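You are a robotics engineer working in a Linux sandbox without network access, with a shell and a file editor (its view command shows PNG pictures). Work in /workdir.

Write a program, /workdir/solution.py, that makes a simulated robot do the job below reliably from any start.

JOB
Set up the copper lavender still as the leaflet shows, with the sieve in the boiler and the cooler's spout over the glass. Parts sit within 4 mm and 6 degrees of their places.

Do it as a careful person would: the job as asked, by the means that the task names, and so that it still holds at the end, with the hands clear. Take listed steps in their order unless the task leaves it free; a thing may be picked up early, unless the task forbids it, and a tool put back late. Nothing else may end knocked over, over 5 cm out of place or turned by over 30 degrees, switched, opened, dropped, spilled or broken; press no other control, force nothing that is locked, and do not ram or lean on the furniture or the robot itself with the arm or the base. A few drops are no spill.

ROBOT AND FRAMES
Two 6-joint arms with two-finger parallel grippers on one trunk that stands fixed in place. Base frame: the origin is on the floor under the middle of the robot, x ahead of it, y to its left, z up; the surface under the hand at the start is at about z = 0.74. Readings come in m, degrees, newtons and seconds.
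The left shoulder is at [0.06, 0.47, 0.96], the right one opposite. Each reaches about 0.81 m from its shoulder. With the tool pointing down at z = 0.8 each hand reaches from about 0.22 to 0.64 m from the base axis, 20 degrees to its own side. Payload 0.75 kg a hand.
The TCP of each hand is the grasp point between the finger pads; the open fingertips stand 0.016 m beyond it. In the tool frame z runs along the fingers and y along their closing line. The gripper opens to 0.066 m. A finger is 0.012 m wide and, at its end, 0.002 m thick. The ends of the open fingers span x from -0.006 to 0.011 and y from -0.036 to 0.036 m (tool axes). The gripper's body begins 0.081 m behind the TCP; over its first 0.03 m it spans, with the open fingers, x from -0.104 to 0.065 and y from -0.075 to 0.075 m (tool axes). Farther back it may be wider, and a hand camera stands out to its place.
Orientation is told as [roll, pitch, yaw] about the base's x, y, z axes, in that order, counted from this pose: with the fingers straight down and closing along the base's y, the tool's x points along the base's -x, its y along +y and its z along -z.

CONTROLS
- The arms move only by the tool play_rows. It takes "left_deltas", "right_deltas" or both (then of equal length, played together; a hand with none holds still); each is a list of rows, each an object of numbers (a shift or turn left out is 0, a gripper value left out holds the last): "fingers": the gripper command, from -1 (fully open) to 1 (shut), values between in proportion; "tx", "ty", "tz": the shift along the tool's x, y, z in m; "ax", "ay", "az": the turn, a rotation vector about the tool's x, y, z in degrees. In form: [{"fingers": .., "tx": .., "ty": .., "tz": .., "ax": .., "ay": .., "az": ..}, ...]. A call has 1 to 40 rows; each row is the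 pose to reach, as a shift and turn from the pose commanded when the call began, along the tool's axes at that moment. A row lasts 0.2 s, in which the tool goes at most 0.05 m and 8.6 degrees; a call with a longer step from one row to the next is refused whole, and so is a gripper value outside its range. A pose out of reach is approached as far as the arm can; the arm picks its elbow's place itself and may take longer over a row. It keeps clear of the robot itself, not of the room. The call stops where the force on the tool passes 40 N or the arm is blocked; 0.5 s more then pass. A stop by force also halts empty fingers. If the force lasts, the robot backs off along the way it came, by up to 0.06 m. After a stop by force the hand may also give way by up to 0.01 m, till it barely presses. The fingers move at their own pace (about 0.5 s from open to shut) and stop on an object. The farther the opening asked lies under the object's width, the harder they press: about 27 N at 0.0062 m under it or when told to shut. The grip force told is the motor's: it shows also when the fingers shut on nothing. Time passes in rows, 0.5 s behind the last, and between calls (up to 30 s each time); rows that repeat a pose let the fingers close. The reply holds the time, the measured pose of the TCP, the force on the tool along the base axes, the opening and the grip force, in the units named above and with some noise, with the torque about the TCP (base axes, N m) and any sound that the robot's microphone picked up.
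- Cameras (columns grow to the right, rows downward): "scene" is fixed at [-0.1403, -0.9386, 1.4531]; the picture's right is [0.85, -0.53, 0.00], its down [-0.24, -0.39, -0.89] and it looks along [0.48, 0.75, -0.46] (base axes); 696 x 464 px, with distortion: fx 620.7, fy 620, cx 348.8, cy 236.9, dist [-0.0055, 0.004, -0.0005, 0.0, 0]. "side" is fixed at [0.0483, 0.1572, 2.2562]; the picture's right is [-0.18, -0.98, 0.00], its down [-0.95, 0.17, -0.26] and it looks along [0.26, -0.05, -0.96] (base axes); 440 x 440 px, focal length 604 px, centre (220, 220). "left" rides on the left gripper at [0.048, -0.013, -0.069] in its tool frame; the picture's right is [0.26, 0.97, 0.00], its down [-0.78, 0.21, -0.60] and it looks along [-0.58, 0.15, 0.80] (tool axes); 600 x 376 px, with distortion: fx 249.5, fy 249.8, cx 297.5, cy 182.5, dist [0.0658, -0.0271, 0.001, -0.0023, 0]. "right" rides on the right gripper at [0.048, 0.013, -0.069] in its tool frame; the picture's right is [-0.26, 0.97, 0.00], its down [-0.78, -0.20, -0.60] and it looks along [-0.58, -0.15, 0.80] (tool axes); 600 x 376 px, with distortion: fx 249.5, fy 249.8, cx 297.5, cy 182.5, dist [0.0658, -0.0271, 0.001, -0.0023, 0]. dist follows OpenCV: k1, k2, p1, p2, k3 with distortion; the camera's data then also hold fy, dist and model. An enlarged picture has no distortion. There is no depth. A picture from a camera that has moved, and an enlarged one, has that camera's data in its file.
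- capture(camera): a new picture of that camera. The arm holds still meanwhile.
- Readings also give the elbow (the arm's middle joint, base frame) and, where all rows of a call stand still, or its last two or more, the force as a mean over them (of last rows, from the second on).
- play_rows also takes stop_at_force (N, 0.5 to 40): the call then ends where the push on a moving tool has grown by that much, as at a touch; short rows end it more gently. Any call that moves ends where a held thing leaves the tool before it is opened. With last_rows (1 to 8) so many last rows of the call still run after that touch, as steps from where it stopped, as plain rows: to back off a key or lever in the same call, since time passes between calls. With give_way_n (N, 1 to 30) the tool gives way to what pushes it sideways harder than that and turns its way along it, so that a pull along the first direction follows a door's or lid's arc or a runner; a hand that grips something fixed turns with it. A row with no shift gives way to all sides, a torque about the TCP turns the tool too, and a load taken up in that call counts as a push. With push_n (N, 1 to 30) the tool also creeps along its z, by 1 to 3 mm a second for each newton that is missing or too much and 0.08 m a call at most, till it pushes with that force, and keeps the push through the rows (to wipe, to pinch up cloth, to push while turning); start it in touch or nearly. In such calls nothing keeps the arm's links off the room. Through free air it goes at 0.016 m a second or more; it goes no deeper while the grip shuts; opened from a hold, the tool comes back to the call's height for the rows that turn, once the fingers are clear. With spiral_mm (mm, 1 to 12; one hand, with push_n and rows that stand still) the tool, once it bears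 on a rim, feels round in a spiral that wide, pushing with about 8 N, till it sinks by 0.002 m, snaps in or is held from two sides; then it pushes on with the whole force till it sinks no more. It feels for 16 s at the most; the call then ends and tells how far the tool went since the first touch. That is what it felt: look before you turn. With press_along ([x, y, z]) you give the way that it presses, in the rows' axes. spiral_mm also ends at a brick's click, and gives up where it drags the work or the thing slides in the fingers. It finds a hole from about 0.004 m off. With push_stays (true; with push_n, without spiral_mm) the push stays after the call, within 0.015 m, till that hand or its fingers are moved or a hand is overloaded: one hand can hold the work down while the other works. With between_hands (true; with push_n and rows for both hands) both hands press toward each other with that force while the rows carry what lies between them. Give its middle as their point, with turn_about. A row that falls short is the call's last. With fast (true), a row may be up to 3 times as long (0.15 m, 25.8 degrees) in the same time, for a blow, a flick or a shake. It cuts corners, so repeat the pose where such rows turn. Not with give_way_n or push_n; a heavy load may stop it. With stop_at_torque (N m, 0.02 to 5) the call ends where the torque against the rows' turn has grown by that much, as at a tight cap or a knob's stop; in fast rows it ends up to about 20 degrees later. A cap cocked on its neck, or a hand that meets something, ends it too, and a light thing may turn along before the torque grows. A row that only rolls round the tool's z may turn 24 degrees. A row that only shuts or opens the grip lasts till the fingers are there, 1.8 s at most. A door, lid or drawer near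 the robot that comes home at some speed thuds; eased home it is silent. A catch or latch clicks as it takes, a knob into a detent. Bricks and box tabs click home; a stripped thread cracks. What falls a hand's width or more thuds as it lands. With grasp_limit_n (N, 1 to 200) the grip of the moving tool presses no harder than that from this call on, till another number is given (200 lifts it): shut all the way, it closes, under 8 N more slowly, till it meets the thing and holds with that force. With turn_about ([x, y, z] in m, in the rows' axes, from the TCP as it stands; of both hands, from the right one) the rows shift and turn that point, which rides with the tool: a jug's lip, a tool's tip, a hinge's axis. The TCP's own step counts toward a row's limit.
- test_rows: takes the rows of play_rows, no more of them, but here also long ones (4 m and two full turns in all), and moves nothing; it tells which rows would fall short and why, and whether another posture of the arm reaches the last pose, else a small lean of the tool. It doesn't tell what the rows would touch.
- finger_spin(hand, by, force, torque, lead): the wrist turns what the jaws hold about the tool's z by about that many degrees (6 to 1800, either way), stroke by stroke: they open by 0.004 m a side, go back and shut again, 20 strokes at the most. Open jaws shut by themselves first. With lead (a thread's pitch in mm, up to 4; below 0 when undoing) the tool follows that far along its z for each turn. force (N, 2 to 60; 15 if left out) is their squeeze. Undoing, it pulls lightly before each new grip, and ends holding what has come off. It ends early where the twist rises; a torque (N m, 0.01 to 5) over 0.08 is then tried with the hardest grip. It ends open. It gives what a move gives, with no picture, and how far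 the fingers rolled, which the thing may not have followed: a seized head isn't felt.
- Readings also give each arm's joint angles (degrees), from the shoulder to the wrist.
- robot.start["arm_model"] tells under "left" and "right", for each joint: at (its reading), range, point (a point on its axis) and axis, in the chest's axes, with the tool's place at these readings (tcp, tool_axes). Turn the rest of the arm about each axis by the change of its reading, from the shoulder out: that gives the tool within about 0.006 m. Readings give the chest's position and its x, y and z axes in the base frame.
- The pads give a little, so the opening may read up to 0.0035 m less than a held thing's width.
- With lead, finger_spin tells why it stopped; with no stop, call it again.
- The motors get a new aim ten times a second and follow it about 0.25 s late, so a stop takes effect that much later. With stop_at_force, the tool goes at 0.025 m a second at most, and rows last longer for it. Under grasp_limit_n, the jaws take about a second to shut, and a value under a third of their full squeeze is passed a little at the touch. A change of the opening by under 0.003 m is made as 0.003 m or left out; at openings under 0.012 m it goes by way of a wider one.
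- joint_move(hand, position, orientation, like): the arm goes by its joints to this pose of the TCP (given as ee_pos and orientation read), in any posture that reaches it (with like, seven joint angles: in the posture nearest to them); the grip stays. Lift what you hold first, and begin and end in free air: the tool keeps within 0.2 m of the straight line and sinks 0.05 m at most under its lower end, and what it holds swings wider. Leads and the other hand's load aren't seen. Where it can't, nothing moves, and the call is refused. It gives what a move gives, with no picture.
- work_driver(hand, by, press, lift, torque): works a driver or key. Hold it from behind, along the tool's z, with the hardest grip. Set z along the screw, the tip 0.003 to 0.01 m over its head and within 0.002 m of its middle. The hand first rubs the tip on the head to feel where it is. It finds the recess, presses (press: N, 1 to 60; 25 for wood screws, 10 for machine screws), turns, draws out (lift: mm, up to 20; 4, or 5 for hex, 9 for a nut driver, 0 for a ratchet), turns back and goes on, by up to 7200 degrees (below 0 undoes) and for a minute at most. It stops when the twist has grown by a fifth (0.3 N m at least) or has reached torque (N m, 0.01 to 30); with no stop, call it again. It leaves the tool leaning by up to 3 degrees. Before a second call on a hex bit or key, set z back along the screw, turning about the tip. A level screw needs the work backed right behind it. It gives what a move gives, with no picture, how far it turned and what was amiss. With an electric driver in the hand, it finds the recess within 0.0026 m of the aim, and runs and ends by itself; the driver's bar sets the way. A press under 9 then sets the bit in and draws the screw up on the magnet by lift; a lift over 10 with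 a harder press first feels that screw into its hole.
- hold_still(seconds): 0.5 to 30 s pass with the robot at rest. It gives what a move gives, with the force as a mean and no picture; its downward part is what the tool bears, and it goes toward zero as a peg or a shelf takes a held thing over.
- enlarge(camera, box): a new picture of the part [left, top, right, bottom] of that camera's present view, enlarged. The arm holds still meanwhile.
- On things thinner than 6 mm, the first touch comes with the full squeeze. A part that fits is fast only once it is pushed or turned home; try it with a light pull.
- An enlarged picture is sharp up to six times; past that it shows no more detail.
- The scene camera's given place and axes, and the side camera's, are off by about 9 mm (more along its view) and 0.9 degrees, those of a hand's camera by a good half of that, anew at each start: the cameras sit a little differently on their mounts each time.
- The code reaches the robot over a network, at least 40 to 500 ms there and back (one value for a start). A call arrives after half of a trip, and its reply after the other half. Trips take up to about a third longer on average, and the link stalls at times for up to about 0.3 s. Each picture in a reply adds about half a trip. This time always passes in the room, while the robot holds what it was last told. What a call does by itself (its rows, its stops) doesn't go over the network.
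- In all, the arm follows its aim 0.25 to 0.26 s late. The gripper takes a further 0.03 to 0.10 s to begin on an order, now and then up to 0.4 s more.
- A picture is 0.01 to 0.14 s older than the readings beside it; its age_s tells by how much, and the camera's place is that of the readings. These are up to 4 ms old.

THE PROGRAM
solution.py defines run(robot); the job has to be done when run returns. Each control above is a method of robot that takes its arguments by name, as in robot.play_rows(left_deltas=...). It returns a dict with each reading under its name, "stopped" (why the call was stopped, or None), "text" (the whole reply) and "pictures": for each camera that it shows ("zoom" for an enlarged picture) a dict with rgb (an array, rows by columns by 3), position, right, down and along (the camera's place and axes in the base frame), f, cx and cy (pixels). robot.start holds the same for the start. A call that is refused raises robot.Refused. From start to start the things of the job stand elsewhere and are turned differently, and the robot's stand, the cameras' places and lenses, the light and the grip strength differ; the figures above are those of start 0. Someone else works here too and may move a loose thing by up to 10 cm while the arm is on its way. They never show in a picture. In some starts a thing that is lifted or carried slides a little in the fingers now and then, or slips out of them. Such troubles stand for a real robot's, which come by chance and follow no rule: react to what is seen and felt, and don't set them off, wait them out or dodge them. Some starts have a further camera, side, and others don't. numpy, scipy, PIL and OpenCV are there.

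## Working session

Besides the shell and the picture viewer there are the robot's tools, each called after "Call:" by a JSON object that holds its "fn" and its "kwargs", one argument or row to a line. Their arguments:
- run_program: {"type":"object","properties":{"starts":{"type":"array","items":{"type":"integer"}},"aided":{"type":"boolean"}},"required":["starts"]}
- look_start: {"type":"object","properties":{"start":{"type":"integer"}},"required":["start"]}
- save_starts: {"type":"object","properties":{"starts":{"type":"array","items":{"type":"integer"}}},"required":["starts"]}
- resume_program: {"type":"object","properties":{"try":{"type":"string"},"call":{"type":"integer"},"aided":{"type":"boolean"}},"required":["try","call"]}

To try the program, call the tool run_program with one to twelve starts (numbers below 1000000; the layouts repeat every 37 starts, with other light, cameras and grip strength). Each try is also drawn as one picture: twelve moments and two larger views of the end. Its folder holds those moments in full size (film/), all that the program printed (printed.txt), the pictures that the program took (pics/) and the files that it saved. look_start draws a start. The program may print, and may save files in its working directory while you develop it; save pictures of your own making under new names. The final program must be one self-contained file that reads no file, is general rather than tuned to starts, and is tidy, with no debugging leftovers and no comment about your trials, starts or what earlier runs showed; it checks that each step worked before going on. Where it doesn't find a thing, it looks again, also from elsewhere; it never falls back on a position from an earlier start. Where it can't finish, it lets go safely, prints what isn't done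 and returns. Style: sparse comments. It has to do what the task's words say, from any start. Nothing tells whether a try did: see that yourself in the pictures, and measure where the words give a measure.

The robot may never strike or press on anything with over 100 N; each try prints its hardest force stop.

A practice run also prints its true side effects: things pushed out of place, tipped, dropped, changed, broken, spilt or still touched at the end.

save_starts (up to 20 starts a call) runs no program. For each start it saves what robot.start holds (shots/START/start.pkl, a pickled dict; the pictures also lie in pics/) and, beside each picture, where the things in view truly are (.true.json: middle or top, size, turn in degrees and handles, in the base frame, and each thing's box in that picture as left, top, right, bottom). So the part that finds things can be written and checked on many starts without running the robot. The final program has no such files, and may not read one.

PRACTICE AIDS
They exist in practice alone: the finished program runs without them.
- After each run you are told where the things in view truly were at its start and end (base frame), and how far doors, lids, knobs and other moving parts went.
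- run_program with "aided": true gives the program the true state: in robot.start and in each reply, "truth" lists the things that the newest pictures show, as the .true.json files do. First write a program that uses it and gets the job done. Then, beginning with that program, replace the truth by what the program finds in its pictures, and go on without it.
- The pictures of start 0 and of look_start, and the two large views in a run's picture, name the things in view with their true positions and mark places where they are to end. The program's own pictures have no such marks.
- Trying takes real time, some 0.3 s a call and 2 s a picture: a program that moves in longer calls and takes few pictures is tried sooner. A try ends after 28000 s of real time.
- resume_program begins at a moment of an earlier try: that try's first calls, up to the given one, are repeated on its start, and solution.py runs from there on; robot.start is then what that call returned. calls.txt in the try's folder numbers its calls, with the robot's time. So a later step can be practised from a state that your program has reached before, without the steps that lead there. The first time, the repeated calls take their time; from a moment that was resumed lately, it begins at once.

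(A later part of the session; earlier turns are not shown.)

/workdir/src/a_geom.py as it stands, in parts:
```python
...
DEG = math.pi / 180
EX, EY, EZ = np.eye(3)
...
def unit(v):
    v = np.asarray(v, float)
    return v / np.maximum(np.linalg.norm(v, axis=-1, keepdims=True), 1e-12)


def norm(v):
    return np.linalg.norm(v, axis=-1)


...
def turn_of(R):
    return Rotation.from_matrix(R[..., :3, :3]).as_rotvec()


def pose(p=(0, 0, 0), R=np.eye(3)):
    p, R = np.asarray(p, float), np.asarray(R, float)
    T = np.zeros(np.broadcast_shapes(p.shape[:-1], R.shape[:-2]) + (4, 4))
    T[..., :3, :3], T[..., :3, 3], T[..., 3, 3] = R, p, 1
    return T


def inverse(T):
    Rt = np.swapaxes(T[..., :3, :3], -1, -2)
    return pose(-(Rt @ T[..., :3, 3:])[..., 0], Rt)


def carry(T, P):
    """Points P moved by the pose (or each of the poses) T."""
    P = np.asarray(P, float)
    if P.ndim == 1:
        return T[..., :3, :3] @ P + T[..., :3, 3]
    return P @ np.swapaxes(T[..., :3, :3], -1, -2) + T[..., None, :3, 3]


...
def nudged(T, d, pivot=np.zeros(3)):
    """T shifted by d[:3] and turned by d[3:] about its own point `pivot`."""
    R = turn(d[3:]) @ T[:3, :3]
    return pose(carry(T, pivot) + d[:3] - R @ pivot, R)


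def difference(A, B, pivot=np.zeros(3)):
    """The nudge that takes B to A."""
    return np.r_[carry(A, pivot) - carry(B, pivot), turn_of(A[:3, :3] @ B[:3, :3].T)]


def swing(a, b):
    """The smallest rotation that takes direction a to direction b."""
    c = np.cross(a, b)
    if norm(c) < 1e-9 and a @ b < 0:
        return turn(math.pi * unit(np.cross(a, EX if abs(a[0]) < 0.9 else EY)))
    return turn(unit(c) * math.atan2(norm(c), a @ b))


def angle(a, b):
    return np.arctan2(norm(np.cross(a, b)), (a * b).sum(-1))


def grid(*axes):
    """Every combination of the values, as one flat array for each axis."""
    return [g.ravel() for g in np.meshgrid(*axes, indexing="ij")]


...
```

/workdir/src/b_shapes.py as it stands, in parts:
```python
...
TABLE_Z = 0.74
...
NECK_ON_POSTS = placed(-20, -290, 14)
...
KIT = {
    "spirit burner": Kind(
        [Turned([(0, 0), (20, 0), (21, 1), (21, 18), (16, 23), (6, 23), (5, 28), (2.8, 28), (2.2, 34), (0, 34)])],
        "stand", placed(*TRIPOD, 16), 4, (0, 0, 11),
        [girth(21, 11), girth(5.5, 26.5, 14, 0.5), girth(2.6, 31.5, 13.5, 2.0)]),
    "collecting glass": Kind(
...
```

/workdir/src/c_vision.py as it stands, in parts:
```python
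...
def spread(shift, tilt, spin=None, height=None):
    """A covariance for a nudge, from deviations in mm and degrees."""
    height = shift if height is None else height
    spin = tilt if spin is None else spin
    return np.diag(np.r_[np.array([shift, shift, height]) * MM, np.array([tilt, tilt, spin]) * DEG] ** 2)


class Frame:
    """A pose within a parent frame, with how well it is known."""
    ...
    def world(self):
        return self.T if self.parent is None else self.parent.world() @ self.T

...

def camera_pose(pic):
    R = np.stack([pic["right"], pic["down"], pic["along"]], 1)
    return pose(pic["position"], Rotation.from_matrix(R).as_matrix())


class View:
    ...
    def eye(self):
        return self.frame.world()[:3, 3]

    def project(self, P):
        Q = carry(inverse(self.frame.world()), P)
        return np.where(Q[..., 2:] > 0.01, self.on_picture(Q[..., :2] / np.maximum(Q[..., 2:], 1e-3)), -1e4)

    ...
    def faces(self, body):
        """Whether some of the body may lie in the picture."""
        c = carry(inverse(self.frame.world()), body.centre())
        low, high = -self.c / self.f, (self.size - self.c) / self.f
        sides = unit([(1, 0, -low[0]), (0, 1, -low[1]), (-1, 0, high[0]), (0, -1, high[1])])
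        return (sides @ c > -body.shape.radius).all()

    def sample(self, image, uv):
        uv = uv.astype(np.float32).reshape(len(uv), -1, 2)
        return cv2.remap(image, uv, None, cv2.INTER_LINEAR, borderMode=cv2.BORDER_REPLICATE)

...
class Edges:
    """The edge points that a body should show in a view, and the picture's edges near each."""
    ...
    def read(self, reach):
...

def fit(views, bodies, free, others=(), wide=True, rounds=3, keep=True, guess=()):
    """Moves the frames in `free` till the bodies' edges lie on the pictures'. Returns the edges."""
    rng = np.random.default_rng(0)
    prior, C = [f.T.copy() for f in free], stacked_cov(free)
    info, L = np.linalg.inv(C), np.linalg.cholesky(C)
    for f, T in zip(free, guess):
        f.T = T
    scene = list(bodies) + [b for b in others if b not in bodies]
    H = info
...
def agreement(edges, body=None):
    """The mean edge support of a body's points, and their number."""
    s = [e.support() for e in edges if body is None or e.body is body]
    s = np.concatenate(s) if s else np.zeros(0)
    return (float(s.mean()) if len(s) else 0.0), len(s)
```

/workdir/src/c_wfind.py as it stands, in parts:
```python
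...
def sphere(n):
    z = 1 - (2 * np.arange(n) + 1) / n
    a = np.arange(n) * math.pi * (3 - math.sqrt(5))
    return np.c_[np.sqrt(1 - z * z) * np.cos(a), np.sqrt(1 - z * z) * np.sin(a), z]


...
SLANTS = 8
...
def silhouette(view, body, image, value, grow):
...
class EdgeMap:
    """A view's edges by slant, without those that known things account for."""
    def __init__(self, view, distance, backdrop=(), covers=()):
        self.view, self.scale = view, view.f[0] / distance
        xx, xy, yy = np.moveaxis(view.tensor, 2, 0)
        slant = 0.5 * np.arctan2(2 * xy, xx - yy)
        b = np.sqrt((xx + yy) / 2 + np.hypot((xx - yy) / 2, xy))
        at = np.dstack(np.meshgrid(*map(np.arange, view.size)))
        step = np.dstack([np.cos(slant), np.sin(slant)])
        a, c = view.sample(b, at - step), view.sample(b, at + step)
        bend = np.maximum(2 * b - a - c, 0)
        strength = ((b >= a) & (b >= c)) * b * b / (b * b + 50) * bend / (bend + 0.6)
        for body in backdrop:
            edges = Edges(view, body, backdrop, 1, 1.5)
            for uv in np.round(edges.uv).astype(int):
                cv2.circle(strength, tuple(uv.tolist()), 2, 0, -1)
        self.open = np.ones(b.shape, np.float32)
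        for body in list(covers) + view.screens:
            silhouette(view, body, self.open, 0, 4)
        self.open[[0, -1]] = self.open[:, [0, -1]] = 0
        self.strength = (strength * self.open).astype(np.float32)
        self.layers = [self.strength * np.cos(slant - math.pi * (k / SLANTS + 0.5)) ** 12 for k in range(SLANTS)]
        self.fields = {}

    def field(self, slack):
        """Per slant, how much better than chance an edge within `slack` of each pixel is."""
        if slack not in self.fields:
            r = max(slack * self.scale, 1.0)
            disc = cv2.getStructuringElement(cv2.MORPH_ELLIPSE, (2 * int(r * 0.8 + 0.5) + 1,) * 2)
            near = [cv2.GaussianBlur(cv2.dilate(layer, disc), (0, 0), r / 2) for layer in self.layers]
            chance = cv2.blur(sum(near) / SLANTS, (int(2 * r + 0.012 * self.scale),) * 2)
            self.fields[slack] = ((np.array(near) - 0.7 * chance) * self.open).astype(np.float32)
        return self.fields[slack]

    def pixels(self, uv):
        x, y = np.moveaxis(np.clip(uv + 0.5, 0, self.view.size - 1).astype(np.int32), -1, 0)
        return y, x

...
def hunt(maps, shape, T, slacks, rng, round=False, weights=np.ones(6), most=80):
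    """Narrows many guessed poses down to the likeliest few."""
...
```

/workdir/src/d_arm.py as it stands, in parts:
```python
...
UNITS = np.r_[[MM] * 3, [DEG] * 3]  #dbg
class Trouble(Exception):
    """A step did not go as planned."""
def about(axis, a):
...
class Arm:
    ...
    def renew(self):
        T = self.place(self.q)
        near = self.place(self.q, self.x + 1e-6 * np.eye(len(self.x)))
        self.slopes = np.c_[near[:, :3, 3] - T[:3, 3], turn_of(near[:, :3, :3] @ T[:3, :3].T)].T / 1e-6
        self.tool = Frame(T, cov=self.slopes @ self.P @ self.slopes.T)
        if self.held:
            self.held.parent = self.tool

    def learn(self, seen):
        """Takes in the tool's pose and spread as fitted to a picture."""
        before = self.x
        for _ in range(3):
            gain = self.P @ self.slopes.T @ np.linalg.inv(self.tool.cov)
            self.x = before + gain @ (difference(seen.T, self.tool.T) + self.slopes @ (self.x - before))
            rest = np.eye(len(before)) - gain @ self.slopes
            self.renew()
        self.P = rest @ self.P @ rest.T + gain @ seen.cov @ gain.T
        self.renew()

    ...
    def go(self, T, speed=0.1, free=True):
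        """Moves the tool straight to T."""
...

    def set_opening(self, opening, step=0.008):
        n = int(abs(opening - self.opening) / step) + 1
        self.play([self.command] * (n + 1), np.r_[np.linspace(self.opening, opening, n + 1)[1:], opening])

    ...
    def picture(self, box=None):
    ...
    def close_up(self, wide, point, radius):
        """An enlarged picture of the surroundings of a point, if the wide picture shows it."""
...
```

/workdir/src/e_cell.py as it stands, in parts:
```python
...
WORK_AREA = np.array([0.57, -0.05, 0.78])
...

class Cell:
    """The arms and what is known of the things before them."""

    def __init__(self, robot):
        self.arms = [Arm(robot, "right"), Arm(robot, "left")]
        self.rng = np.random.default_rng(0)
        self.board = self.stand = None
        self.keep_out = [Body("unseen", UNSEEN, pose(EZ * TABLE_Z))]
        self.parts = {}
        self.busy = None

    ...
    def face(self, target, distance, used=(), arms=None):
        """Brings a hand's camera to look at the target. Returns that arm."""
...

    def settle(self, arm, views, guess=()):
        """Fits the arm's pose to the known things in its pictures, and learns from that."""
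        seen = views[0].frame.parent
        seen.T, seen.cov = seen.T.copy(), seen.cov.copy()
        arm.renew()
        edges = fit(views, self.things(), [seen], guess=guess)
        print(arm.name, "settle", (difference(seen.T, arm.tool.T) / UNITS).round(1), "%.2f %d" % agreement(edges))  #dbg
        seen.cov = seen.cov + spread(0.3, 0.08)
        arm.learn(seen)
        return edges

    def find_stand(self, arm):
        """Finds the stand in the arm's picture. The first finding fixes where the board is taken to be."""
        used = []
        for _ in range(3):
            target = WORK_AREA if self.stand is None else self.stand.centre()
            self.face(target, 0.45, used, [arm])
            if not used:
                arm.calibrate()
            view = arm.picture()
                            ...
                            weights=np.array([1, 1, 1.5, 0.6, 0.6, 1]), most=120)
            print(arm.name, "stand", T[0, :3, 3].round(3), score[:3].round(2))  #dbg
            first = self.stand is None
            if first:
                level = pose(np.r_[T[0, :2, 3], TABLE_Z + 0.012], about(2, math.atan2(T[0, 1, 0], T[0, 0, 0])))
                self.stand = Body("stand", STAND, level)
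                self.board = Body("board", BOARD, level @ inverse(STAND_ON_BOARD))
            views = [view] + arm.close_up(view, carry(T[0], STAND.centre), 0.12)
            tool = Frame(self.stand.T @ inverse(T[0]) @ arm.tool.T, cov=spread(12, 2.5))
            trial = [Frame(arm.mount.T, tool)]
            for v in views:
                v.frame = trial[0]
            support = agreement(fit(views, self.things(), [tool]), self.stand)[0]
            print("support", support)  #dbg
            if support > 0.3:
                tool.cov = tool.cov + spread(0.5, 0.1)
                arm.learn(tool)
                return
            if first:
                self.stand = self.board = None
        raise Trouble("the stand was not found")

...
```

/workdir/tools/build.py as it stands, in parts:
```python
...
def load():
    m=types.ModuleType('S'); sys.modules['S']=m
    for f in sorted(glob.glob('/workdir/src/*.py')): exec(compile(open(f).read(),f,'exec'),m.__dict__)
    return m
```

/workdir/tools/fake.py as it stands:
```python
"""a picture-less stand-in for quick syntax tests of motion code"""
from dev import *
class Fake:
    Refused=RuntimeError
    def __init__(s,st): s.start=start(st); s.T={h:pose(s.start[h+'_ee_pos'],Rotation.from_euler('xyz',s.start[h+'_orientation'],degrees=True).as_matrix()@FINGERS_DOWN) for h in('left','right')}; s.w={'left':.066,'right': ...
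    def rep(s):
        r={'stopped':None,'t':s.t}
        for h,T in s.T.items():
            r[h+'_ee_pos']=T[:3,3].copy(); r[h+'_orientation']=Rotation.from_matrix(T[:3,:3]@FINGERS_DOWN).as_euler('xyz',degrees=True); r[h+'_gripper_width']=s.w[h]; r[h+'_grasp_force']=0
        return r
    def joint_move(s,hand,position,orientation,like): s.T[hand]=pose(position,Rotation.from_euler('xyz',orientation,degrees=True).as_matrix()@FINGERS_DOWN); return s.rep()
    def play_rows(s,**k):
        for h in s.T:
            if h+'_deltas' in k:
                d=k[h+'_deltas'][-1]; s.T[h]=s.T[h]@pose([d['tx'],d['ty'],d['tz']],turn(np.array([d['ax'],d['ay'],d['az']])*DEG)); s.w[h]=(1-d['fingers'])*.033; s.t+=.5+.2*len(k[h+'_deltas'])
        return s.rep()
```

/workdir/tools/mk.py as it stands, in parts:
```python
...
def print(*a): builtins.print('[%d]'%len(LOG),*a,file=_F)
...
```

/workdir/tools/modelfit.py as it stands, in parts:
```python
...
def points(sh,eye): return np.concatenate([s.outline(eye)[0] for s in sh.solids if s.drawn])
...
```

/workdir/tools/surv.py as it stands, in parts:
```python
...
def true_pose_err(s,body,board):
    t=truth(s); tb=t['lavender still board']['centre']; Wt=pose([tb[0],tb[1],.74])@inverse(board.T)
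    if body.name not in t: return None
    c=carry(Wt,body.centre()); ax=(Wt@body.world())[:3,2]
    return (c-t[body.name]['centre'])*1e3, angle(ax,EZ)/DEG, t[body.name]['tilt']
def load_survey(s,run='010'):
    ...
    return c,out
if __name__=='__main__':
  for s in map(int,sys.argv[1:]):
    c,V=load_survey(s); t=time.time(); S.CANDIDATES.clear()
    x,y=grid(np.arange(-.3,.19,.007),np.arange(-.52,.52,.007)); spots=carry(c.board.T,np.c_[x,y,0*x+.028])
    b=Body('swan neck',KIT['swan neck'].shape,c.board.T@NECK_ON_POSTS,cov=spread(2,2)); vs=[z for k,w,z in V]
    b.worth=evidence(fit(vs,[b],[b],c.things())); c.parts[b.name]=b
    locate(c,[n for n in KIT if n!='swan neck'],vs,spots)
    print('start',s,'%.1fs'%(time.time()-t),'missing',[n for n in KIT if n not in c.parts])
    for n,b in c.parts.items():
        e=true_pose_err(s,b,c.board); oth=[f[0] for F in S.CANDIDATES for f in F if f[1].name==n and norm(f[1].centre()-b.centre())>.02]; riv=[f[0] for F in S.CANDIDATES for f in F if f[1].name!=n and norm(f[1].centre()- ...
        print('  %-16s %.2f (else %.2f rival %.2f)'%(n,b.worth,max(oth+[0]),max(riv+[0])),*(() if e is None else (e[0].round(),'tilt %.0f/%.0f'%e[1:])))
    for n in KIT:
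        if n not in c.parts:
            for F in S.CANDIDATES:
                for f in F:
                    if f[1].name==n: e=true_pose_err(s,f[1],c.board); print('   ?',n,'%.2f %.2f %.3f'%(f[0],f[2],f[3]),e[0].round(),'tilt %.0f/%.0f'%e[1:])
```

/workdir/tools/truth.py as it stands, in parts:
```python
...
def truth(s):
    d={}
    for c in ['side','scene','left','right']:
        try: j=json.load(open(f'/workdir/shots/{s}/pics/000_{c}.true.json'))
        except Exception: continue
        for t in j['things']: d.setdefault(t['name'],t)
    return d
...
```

View /workdir/view/a.png

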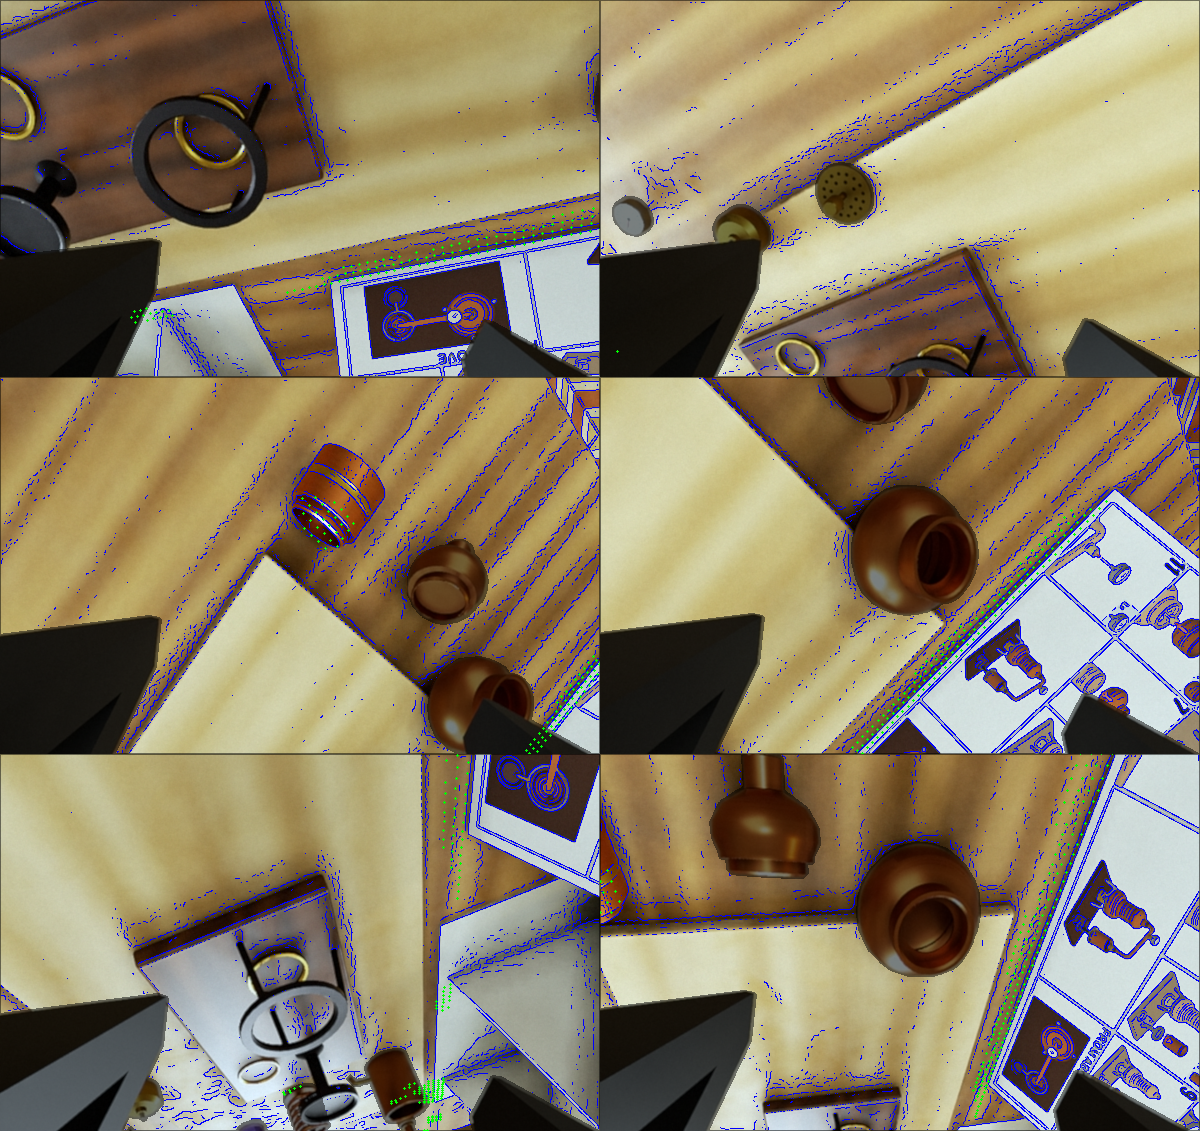

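```bash
cd /workdir; python - <<'E'
p='src/c_wfind.py'; s=open(p).read()
old=s[s.index("        xx, xy, yy = np.moveaxis(view.tensor"):s.index("    def field(")]
new='''        xx, xy, yy = np.moveaxis(view.tensor, 2, 0)
        slant = 0.5 * np.arctan2(2 * xy, xx - yy)
        b = np.sqrt((xx + yy) / 2 + np.hypot((xx - yy) / 2, xy))
        at = np.dstack(np.meshgrid(*map(np.arange, view.size)))
        step = np.dstack([np.cos(slant), np.sin(slant)])
        a, c = view.sample(b, at - step), view.sample(b, at + step)
        bend = np.maximum(2 * b - a - c, 0)
        strength = ((b >= a) & (b >= c)) * b * b / (b * b + 50) * bend / (bend + 0.6)
        for body in backdrop:
            for uv in np.round(Edges(view, body, backdrop, 1, 1.5).uv).astype(int).tolist():
                cv2.circle(strength, uv, 2, 0, -1)
        self.open = np.ones(b.shape, np.float32)
        for body in list(covers) + view.screens:
            silhouette(view, body, self.open, 0, 4)
        self.open[[0, -1]] = self.open[:, [0, -1]] = 0
        self.strength = strength * self.open
        self.bold = self.strength * b * b / (b * b + 200)
        on = self.strength > 0.03
        self.layers = np.zeros((SLANTS,) + b.shape, np.float32)
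        fits = np.cos(slant[on] - math.pi * (np.arange(SLANTS)[:, None] / SLANTS + 0.5)) ** 2
        self.layers[:, on] = self.strength[on] * (fits * fits * fits) ** 2
        self.fields = {}

'''
s=s.replace(old,new); open(p,'w').write(s)

p='src/d_arm.py'; s=open(p).read()
s=s.replace('''        before = self.x
        for _ in range(3):''','''        before = self.x
        self.renew()
        for _ in range(3):''')
s=s.replace("gain @ seen.cov @ gain.T","gain @ (seen.cov + spread(0.3, 0.08)) @ gain.T")
s=s.replace('''    def set_opening(''','''    def creep(self, T, pivot=np.zeros(3), within=0.0008):
        """Goes to T, and corrects by the joint readings till the tool's point `pivot` is nearly there."""
        for _ in range(4):
            miss = difference(T, self.tool.T, pivot)
            if norm(miss[:2]) < within and abs(miss[2]) < 2 * within and norm(miss[3:]) < 0.8 * DEG:
                return
            self.go(T, 0.06)
            within *= 1.15

    def set_opening(''')
open(p,'w').write(s)

p='src/e_cell.py'; s=open(p).read()
old=s[s.index("    def settle("):s.index("    def find_stand(")]
new='''    def observe(self, arm, subjects=(), close_ups=()):
        """Takes pictures, enlarged about each (point, radius) of close_ups, and fits the arm and all parts
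        in sight to them. The subjects are sought more widely. Returns the pictures and the fitted edges."""
        views = [arm.picture()]
        for point, radius in close_ups:
            views += arm.close_up(views[0], point, radius)
        tool, things = arm.tool, self.things()
        free = [tool] + [b for b in self.parts.values() if views[0].faces(b)]
        priors = [f.T for f in free]
        loose = [b for b in subjects if b is not arm.held]
        fit(views[:1], self.things([arm.held]), [tool] + loose, things, rounds=2, keep=False)
        if arm.held:
            fit(views, [arm.held], [arm.held], things, rounds=2, keep=False)
        guesses = [f.T for f in free]
        for f, T in zip(free, priors):
            f.T = T
        edges = fit(views, things, free, wide=False, rounds=2, guess=guesses)
        print(arm.name, "observe", (difference(tool.T, priors[0]) / UNITS).round(1), "sd", (np.sqrt(np.diag(tool.cov)) / UNITS).round(1), *["| %s %.2f/%d" % (b.name[:8], *agreement(edges, b)) + (" %s" % (difference(b.T, priors[free.index(b)], b.pivot) / UNITS).round(1) if b in subjects else "") for b in things if agreement(edges, b)[1] > 10])  #dbg
        SEEN.append((views, edges) if KEEP else None)  #dbg
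        arm.learn(tool)
        for part in free[1:]:
            part.cov = part.cov + part.play
        return views, edges

'''
s=s.replace(old,new)
s=s.replace("class Cell:","SEEN, KEEP = [], False  #dbg\nclass Cell:")
s=s.replace('''            tool = Frame(self.stand.T @ inverse(T[0]) @ arm.tool.T, cov=spread(12, 2.5))
            trial = [Frame(arm.mount.T, tool)]
            for v in views:
                v.frame = trial[0]
            support''','''            tool = arm.tool
            tool.T, tool.cov = self.stand.T @ inverse(T[0]) @ tool.T, spread(12, 2.5)
            support''')
s=s.replace('''                tool.cov = tool.cov + spread(0.5, 0.1)
                arm.learn(tool)
                return
''','''                return arm.learn(tool)
            arm.renew()
''')
s=s.replace('''        self.parts = {}
''','''        self.parts, self.looked = {}, []
''')
open(p,'w').write(s)

p='src/c_vision.py'; s=open(p).read()
s=s.replace('''def camera_pose(''','''class Part(Body):
    """A part of the kit. `play` is added to its spread after each look."""

    def __init__(self, name, T):
        super().__init__(name, KIT[name].shape, T)
        self.kind, self.seated = KIT[name], False
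        self.doubt(3, 7)

    def doubt(self, shift, tilt, height=None):
        """Sets how far the part may be off, in mm and degrees; a height goes along its axis."""
        axes = np.kron(np.eye(2), self.T[:3, :3])
        spin = 0 if self.kind.round and len(self.shape.solids) == 1 else max(tilt, 3)
        self.cov = axes @ spread(shift, tilt, spin, height) @ axes.T
        self.play = self.cov / 16


def camera_pose(''')
s=s.replace('''def fit(views, bodies, free, others=(), wide=True, rounds=3, keep=True, guess=()):''','''def fit(views, bodies, free, others=(), wide=True, rounds=3, keep=True, guess=()):''')
open(p,'w').write(s)
E
cat > src/f_locate.py <<'E'
# ---------------------------------------------------------------- locating the loose parts

SURE = 0.33
AREA = [(0.05, -0.12), (0.05, -0.36), (-0.16, -0.36), (-0.16, -0.12),
        (0.05, 0.12), (0.05, 0.36), (-0.16, 0.36), (-0.16, 0.12)]


def ground(cell, P):
    """The height of the table, the board or the stand's plate under the points."""
    z = TABLE_Z
    for body, half, rise in ((cell.board, (0.16, 0.34), 0.012), (cell.stand, (0.075, 0.13), 0.016)):
        z = z + rise * (np.abs(carry(inverse(body.T), P)[..., :2]) < half).all(-1)
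    return z


def attitudes(kind, upright):
    """The ways that a loose part may be turned."""
    turns = about(2, np.arange(1 if len(kind.shape.solids) < 3 else 12) * 30 * DEG)
    return turns if upright else np.concatenate([swing(EZ, axis) @ turns for axis in sphere(70)])


def resting(cell, shape, spots, turns):
    """Poses of the shape over each spot, turned in each way, down on the ground."""
    rise = -((shape.corners - shape.centre) @ turns[:, 2].T).min(0)
    centre = np.c_[spots[:, :2], ground(cell, spots)][:, None] + np.outer(rise, EZ)
    return pose(centre - turns @ shape.centre, turns).reshape(-1, 4, 4)


def hovering(cell, part):
    P = carry(part.world(), part.shape.corners)
    return (P[:, 2] - ground(cell, P)).min()


def busy_spots(maps, spots, most):
    """The spots that show the most edges in all pictures."""
    total = seen = 0
    for m in maps:
        y, x = m.pixels(m.view.project(spots))
        blur = 0.012 * m.scale
        density = cv2.GaussianBlur(m.bold, (0, 0), blur) / (cv2.GaussianBlur(m.open, (0, 0), blur) + 0.1)
        total, seen = total + np.log1p(density[y, x] * m.scale / 10) * m.open[y, x], seen + m.open[y, x]
    return spots[np.argsort(-total / (seen + 0.3))[:most]]


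def evidence(edges, body=None):
    """The edge support of a body, lessened where little of it was in sight."""
    support, count = agreement(edges, body)
    return support * count / (count + 25)


def find_spin(views, part, things):
    """Turns the cooler or the coil about its axis till its pipe fits best. Returns how well that is."""
    T, scores, spins = part.T, [], np.arange(0, 360, 8 if not part.kind.round else 30) * DEG
    for spin in spins:
        part.T = T @ pose(R=about(2, spin))
        edges = [Edges(v, part, [b for b in things if b is not part] + [part], 5) for v in views if v.faces(part)]
        support = np.concatenate([e.support(1.6)[e.solid == 1] for e in edges] + [np.zeros(12)])
        scores.append(support.mean())
    part.T = T @ pose(R=about(2, spins[np.argmax(scores)]))
    return max(scores)


def steady(cell, part):
    """Sets a part that stands nearly upright exactly on its ground."""
    axis = part.T[:3, 2]
    if angle(axis, EZ) < 6 * DEG and abs(part.T[2, 3] - ground(cell, part.T[:3, 3])) < 0.005 and part.kind.seat is not None:
        part.T = nudged(part.T, np.r_[0, 0, 0, turn_of(swing(axis, EZ))], part.pivot)
        part.T[2, 3] = ground(cell, part.T[:3, 3])
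        part.doubt(2, 0.3, 0.4)
    else:
        part.doubt(2, 3)


def tried(cell, name, T, views):
    """The part as fitted from the pose T, and the evidence for it."""
    part, things = Part(name, T), cell.things()
    edges = fit(views, [part], [part], things, keep=False)
    if len(part.shape.solids) == 2 and evidence(edges) > 0.2:
        part.spin_seen = find_spin(views, part, things)
        edges = fit(views, [part], [part], things, wide=False, keep=False)
    return evidence(edges), part


def locate(cell, names, views, spots):
    """Looks for the named parts near the spots, and enters those that the pictures leave no doubt about."""
    for upright in (True, False):
        wanted = [n for n in names if n not in cell.parts]
        if not wanted:
            return
        maps = [EdgeMap(v, (v.eye()[2] - TABLE_Z - 0.03) / 0.85, cell.things(), cell.parts.values()) for v in views]
        likely = busy_spots(maps, spots, 200 * len(wanted) + 300)
        found = []
        for name in wanted:
            kind = KIT[name]
            T = resting(cell, kind.shape, likely, attitudes(kind, upright))
            T, score = hunt(maps, kind.shape, T, [0.006, 0.004, 0.002], cell.rng, len(kind.shape.solids) < 3, most=100)
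            for k in np.nonzero(score[:4] > 0.7 * score[0])[0]:
                worth, part = tried(cell, name, T[k], views)
                found.append((worth - 10 * max(abs(hovering(cell, part)) - 0.006, 0), part))
        CANDIDATES.append(found)  #dbg
        for worth, part in sorted(found, key=lambda f: -f[0]):
            if (worth > SURE + 0.05 * upright and part.name not in cell.parts
                    and all(norm(part.centre() - b.centre()) > 0.025 for b in cell.parts.values())):
                steady(cell, part)
                cell.parts[part.name] = part
                part.worth = worth  #dbg
                print("found", part.name, "%.2f" % worth, part.centre().round(3), "tilt %.0f" % (angle(part.T[:3, 2], EZ) / DEG))  #dbg
CANDIDATES = []  #dbg


def spots_near(cell, centre, reach):
    x, y = grid(np.arange(-0.36, 0.165, 0.007), np.arange(-0.58, 0.58, 0.007))
    spots = carry(cell.board.T, np.c_[x, y, 0 * x + 0.028])
    return spots[norm((spots - centre)[:, :2]) < reach]


def scan(cell, target, distance, radius, subjects=()):
    """Looks at the target from a side that it was not lately seen from."""
    used = [sight for point, sight in cell.looked if norm(point - target) < 0.08][-3:]
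    arm = cell.face(target, distance, used)
    views, edges = cell.observe(arm, subjects, [(target, radius)])
    cell.looked.append((target, unit(target - views[0].eye())))
    return views, edges


def survey(cell):
    """Looks over the whole work area till every part is found."""
    views = []
    for _ in range(3):
        for x, y in AREA:
            views += scan(cell, carry(cell.board.T, [x, y, 0.03]), 0.42, 0.15)[0][1:]
        if "swan neck" not in cell.parts:
            worth, neck = tried(cell, "swan neck", cell.board.T @ NECK_ON_POSTS, views)
            if worth > SURE:
                neck.doubt(2, 1.5)
                cell.parts[neck.name] = neck
        locate(cell, list(KIT), views[-16:], spots_near(cell, WORK_AREA, 1.0))
        if len(cell.parts) == len(KIT):
            return
    raise Trouble("not found: " + ", ".join(n for n in KIT if n not in cell.parts))
E
cd tools; python - <<'E'
s=open('surv.py').read()
s=s[:s.index("if __name__")]+'''if __name__=='__main__':
  S.print=lambda *a:None
  for s in map(int,sys.argv[2:]):
    c,V=load_survey(s); t=time.time(); S.CANDIDATES.clear(); vs=[z for k,w,z in V if str(k) in sys.argv[1]]
    w,b=tried(c,'swan neck',c.board.T@NECK_ON_POSTS,vs); b.worth=w; c.parts[b.name]=b
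    locate(c,list(KIT),vs,spots_near(c,WORK_AREA,1))
    out=[]
    for n,b in c.parts.items():
        e=true_pose_err(s,b,c.board); oth=[f[0] for F in S.CANDIDATES for f in F if f[1].name==n and norm(f[1].centre()-b.centre())>.02]; riv=[f[0] for F in S.CANDIDATES for f in F if f[1].name!=n and norm(f[1].centre()-b.centre())<.025]
        o='%s %d/%d'%(n.split()[-1][:5],100*b.worth,100*max(oth+riv+[0]))
        if e is not None and (norm(e[0])>3.5 or abs(e[1]-e[2])>3): o+=' BAD %s %.0f/%.0f'%(e[0].round(),e[1],e[2])
        if n=='cooler' and n in truth(s): o+=' yaw %.0f spin %.2f'%((math.atan2(b.T[1,0],b.T[0,0])/DEG-truth(s)[n]['yaw']+180)%360-180,b.spin_seen)
        out.append(o)
    print(s,'%.0fs'%(time.time()-t),', '.join(out))
    for n in KIT:
        if n not in c.parts:
            print('   MISSING',n,[('%.2f'%f[0],norm(true_pose_err(s,f[1],c.board)[0]).round().item()) for F in S.CANDIDATES for f in F if f[1].name==n])
'''
open('surv.py','w').write(s)
E
export OMP_NUM_THREADS=1 OPENBLAS_NUM_THREADS=1; python surv.py 0 2 3 4 7 11 15 16 27 28 36 > /tmp/a & python surv.py 1 2 3 4 7 11 15 16 27 28 36 > /tmp/b; wait; cat /tmp/a /tmp/b
```

```text
2 6s neck 59/0, coole 57/0 yaw -92 spin 0.34, glass 57/27, burne 52/23, therm 51/18, sieve 50/32, boile 45/27, coil 44/27, head 47/34, colum 45/34
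3 5s neck 59/0, boile 58/0, burne 53/35, sieve 51/23, coole 48/20 yaw -88 spin 0.30, colum 46/20, glass 44/28, coil 42/28, therm 41/35, head 50/19
2 7s neck 58/0, glass 57/0, coole 56/22 yaw -92 spin 0.42, sieve 56/21, therm 55/0, boile 49/22, burne 46/29, coil 41/15, colum 50/31, head 46/25
3 5s neck 53/0, therm 58/13, boile 55/32, colum 54/21, glass 51/0, coole 50/32 yaw -87 spin 0.39, burne 45/28, coil 42/16, head 49/16
   MISSING sieve [('0.25', 437.0), ('0.35', 9.0), ('0.21', 159.0), ('0.29', 132.0), ('0.29', 337.0), ('0.32', 339.0), ('0.28', 338.0), ('0.24', 341.0)]Traceback (most recent call last):
  File "/workdir/tools/surv.py", line 25, in <module>
    e=true_pose_err(s,b,c.board); oth=[f[0] for F in S.CANDIDATES for f in F if f[1].name==n and norm(f[1].centre()-b.centre())>.02]; riv=[f[0] for F in S.CANDIDATES for f in F if f[1].name!=n and norm(f[1].centre()-b.centre())<.025]
  File "/workdir/tools/surv.py", line 4, in true_pose_err
    t=truth(s); tb=t['lavender still board']['centre']; Wt=pose([tb[0],tb[1],.74])@inverse(board.T)
                   ~^^^^^^^^^^^^^^^^^^^^^^^^
KeyError: 'lavender still board'
Traceback (most recent call last):
  File "/workdir/tools/surv.py", line 25, in <module>
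    e=true_pose_err(s,b,c.board); oth=[f[0] for F in S.CANDIDATES for f in F if f[1].name==n and norm(f[1].centre()-b.centre())>.02]; riv=[f[0] for F in S.CANDIDATES for f in F if f[1].name!=n and norm(f[1].centre()-b.centre())<.025]
  File "/workdir/tools/surv.py", line 4, in true_pose_err
    t=truth(s); tb=t['lavender still board']['centre']; Wt=pose([tb[0],tb[1],.74])@inverse(board.T)
                   ~^^^^^^^^^^^^^^^^^^^^^^^^
KeyError: 'lavender still board'
```

```bash
cd /workdir/tools; sed -i "s/tb=t\['lavender still board'\]\['centre'\]/tb=t['lavender still board']['centre'] if 'lavender still board' in t else (.55,-.02)/; s/-truth(s)\[n\]\['yaw'\]+180/-truth(s)[n]['yaw']+270/" surv.py
export OMP_NUM_THREADS=1 OPENBLAS_NUM_THREADS=1; python surv.py 0 4 7 11 15 16 27 28 36 > /tmp/a & python surv.py 1 4 7 11 15 16 27 28 36 > /tmp/b; wait; cat /tmp/a /tmp/b
```

```text
4 6s neck 62/0, coole 57/22 yaw 0 spin 0.43, therm 54/30, head 53/0, burne 52/35, sieve 51/32, coil 48/32, boile 47/0, colum 46/22, glass 58/29
7 7s neck 50/0, boile 47/33, therm 46/0, burne 45/29, head 44/0, sieve 43/28, colum 42/18, coil 39/28, coole 49/33 BAD [ 0. -1. -2.] 87/90 yaw -91 spin 0.45, glass 48/26
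11 5s neck 54/0, boile 59/28, coole 55/28 yaw 0 spin 0.44, colum 53/26, glass 51/30, sieve 47/31, burne 47/34, therm 47/26, coil 43/30, head 50/22
15 5s neck 58/0, glass 54/30, coole 52/36 yaw -1 spin 0.30, sieve 51/22, boile 48/36, burne 45/34 BAD [-3. -1.  0.] 0/0, coil 42/30, colum 42/19, head 39/0, therm 35/24 BAD [ -2.   1. -10.] 12/180
16 7s neck 61/0, boile 59/31, glass 55/21, therm 52/21, coole 49/31 BAD [ -8. -19.   0.] 0/0 yaw -105 spin 0.06, head 48/0, colum 44/27, sieve 41/22 BAD [ 0.  0. -0.] 19/24, burne 36/26, coil 35/26
27 7s neck 61/0, sieve 57/23, coole 54/32 yaw 4 spin 0.39, boile 53/31, glass 52/20, burne 44/25, colum 41/32, head 49/19, coil 41/32 BAD [-0. -1.  1.] 94/90, therm 35/32
28 4s neck 59/0, coole 58/0 yaw 4 spin 0.31, boile 54/0, coil 49/27, burne 46/35, therm 44/27, colum 43/18, head 42/0, sieve 39/36, glass 50/27
36 4s neck 58/0, boile 57/31, coole 53/31 yaw 4 spin 0.35, colum 49/18, sieve 49/12, burne 48/37, coil 46/35, head 43/0, therm 42/37, glass 49/35
4 5s neck 58/0, coole 54/22 yaw -2 spin 0.43, head 54/0, sieve 52/29, burne 49/30, colum 49/0, boile 46/22, therm 46/30, coil 43/29
   MISSING collecting glass [('0.29', 178.0), ('0.22', 170.0), ('0.09', 199.0), ('0.18', 550.0), ('0.16', 365.0), ('0.26', 414.0), ('0.16', 474.0), ('0.20', 445.0)]
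7 8s neck 52/0, therm 57/0, head 47/0, boile 47/32, sieve 46/19, burne 45/26, colum 41/25, coole 48/32 yaw -90 spin 0.43
   MISSING collecting glass [('0.24', 262.0), ('0.32', 267.0), ('0.22', 266.0), ('0.27', 259.0), ('0.28', 261.0), ('0.28', 259.0), ('0.26', 259.0)]
   MISSING cooling coil [('0.28', 5.0), ('0.27', 10.0), ('0.23', 19.0), ('0.09', 35.0), ('0.23', 11.0), ('0.24', 11.0), ('0.30', 1.0)]
11 4s neck 57/0, boile 56/0, sieve 54/29, colum 53/28, coole 48/22 BAD [-18.  -6.   0.] 0/0 yaw -92 spin 0.08, glass 46/23, therm 46/24 BAD [ 3. -1. -8.] 2/0, coil 45/29, head 43/28, burne 42/29 BAD [ 5.  3. -7.] 1/0
15 6s neck 56/0, head 52/0, sieve 51/24, glass 50/0, boile 50/38, burne 49/26, coole 47/38 yaw 3 spin 0.24, colum 47/0
   MISSING cooling coil [('0.34', 1.0), ('0.32', 7.0), ('0.27', 12.0), ('0.27', 11.0), ('0.31', 8.0), ('-0.01', 15.0)]
   MISSING thermometer [('0.12', 141.0), ('0.26', 491.0), ('0.27', 493.0), ('0.20', 332.0), ('0.11', 395.0), ('0.31', 377.0), ('0.10', 400.0), ('0.10', 399.0)]
16 5s neck 56/0, boile 58/36, colum 57/33, coole 55/36 yaw 6 spin 0.16, burne 54/29, head 52/0, glass 51/0, sieve 47/25, therm 41/24 BAD [ 1. -1. -2.] 8/0, coil 36/3
27 7s neck 52/0, glass 51/25, boile 50/17, coole 47/0 yaw 4 spin 0.49, burne 46/31, colum 43/24, coil 47/27, head 45/34 BAD [-1.  3. -2.] 122/121
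   MISSING sieve [('0.37', 0.0), ('0.23', 163.0), ('0.31', 163.0), ('0.12', 211.0), ('0.32', 441.0), ('0.32', 431.0), ('0.31', 442.0), ('0.34', 442.0)]
   MISSING thermometer [('0.26', 139.0), ('0.26', 245.0), ('0.20', 527.0), ('0.22', 339.0), ('0.26', 356.0), ('0.26', 364.0), ('0.27', 355.0), ('0.27', 330.0)]
28 5s neck 56/0, coole 48/0 yaw 3 spin 0.24, head 47/0 BAD [0. 4. 0.] 0/0, colum 46/34, burne 43/33, therm 43/0, boile 42/34, sieve 40/24, coil 40/28, glass 44/29
36 5s neck 57/0, therm 54/0, boile 53/30, burne 49/36, colum 44/0, coil 44/31, coole 43/30 BAD [-17. -13.   0.] 0/0 yaw 122 spin 0.12, head 41/21, sieve 41/29, glass 49/31
```

```bash
cd /workdir/tools; cat > t2.py <<'E'
from surv import *
S.print=lambda *a:None
rows=[]; k0=int(sys.argv[1])
orig=S.tried
def feats(edges):
    F=[]
    for e in edges:
        e.read(9); v=e.view
        if not hasattr(v,'med'): v.med=np.percentile(np.sqrt(v.tensor[...,0]+v.tensor[...,2]),[25,50])
        sup=lambda sh,w=.9:(e.strength*np.exp(-.5*((e.offset-sh)/e.blur/w)**2)).max(1)
        ch=np.mean([sup(x) for x in(-7,-4,4,7)],0)
        J=v.sample(v.tensor,e.uv[:,None]+np.arange(-1,2)[:,None]*e.n[:,None]); nx,ny=e.n[:,:1],e.n[:,1:]
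        g=np.sqrt(np.maximum(J[...,0]*nx*nx+2*J[...,1]*nx*ny+J[...,2]*ny*ny,0)).max(1)
        C=v.sample(v.smooth,e.uv[:,None]+np.array([-3,3])[:,None]*e.n[:,None]); d=norm(C[:,0]-C[:,1])
        F.append(np.c_[sup(0),ch,g,d,e.rim,0*g+v.med[0],0*g+v.med[1]])
    return np.concatenate(F) if F else np.zeros((0,7))
for s in(2,3,4,7,11,15,16,27,28,36):
    c,V=load_survey(s); vs=[z for k,w,z in V if k==k0]
    def tried2(cell,name,T,views):
        w,p=orig(cell,name,T,views); e=true_pose_err(s,p,c.board)
        if e is not None:
            E=[x for v in views if v.faces(p) for x in[Edges(v,p,cell.things()+[p],4)] if x.count]
            rows.append((s,name,w,norm(e[0]),abs(e[1]-e[2]),hovering(cell,p),feats(E)))
        return w,p
    S.tried=tried2
    w,b=orig(c,'swan neck',c.board.T@NECK_ON_POSTS,vs); c.parts[b.name]=b
    locate(c,list(KIT),vs,spots_near(c,WORK_AREA,1))
pickle.dump(rows,open(f'/tmp/rows{k0}.pkl','wb'))
E
export OMP_NUM_THREADS=1 OPENBLAS_NUM_THREADS=1; python t2.py 0 & python t2.py 1; wait; cat > t3.py <<'E'
import pickle,numpy as np
R=pickle.load(open('/tmp/rows0.pkl','rb'))+pickle.load(open('/tmp/rows1.pkl','rb'))
print({r[0]:r[-1][:,5:].mean(0).round(1).tolist() for r in R if len(r[-1])})
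def ev(f):
    out=[]
    for r in R:
        F=r[-1]; n=len(F); out.append(f(*F.T)*n/(n+25) if n else 0)
    out=np.array(out); ok=np.array([r[3]<4 and r[4]<8 for r in R]); bad=np.array([r[3]>30 for r in R])
    a,b=np.sort(out[ok]),np.sort(out[bad])[::-1]
    return 'true p1,5,20,50 %s false top %s  overlap %d'%(np.percentile(a,[1,5,20,50]).round(2),b[[0,2,5,10,30]].round(2),min((a<t).sum()+(b>t).sum() for t in np.linspace(0,1,200)))
print('plain',ev(lambda s,c,g,d,r,m,M:s.mean()))
print('chance',ev(lambda s,c,g,d,r,m,M:(s-.6*c).mean()))
for k in(100,300,1000): print('bold',k,ev(lambda s,c,g,d,r,m,M:(s*g*g/(g*g+k)).mean()))
for k in(20,40,70): print('col',k,ev(lambda s,c,g,d,r,m,M:(s*d*d/(d*d+k*k)).mean()))
for k in(20,40,70): print('rimcol',k,ev(lambda s,c,g,d,r,m,M:(s*d*d/(d*d+k*k)*(r+.3)).sum()/(r+.3).sum()))
print('rim',ev(lambda s,c,g,d,r,m,M:(s*(r+.3)).sum()/(r+.3).sum()))
for k in(20,40): print('col+ch',k,ev(lambda s,c,g,d,r,m,M:((s-.4*c)*d*d/(d*d+k*k)).mean()))
for k in(3,6): print('adapt',k,ev(lambda s,c,g,d,r,m,M:(s*g*g/(g*g+(k*M)**2)).mean()))
E
python t3.py
```

```text
{2: [1.4, 2.6], 3: [1.8, 2.9], 4: [1.7, 2.8], 7: [1.2, 2.5], 11: [1.7, 3.2], 15: [2.0, 3.2], 16: [1.4, 2.5], 27: [1.8, 2.9], 28: [1.6, 3.0], 36: [1.9, 2.9]}
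plain true p1,5,20,50 [0.35 0.4  0.43 0.48] false top [0.53 0.41 0.38 0.37 0.34]  overlap 14
chance true p1,5,20,50 [0.26 0.29 0.36 0.43] false top [0.41 0.34 0.31 0.29 0.27]  overlap 20
bold 100 true p1,5,20,50 [0.3  0.33 0.38 0.43] false top [0.51 0.38 0.35 0.34 0.32]  overlap 25
bold 300 true p1,5,20,50 [0.25 0.28 0.31 0.36] false top [0.47 0.35 0.33 0.31 0.28]  overlap 41
bold 1000 true p1,5,20,50 [0.17 0.18 0.22 0.26] false top [0.39 0.28 0.26 0.24 0.22]  overlap 80
col 20 true p1,5,20,50 [0.3  0.34 0.39 0.44] false top [0.51 0.38 0.36 0.34 0.31]  overlap 23
col 40 true p1,5,20,50 [0.25 0.28 0.33 0.38] false top [0.47 0.35 0.32 0.31 0.27]  overlap 33
col 70 true p1,5,20,50 [0.18 0.21 0.24 0.3 ] false top [0.4  0.31 0.27 0.26 0.23]  overlap 49
rimcol 20 true p1,5,20,50 [0.3  0.34 0.4  0.46] false top [0.54 0.44 0.38 0.37 0.33]  overlap 33
rimcol 40 true p1,5,20,50 [0.25 0.29 0.33 0.4 ] false top [0.49 0.39 0.34 0.33 0.29]  overlap 44
rimcol 70 true p1,5,20,50 [0.18 0.21 0.25 0.31] false top [0.42 0.32 0.3  0.27 0.24]  overlap 63
rim true p1,5,20,50 [0.35 0.38 0.44 0.5 ] false top [0.56 0.47 0.41 0.39 0.36]  overlap 23
col+ch 20 true p1,5,20,50 [0.25 0.29 0.35 0.41] false top [0.44 0.34 0.32 0.29 0.26]  overlap 23
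col+ch 40 true p1,5,20,50 [0.21 0.25 0.29 0.35] false top [0.4  0.3  0.29 0.26 0.23]  overlap 33
adapt 3 true p1,5,20,50 [0.32 0.35 0.39 0.44] false top [0.52 0.4  0.36 0.35 0.32]  overlap 22
adapt 6 true p1,5,20,50 [0.26 0.28 0.32 0.37] false top [0.48 0.36 0.32 0.31 0.29]  overlap 46
```

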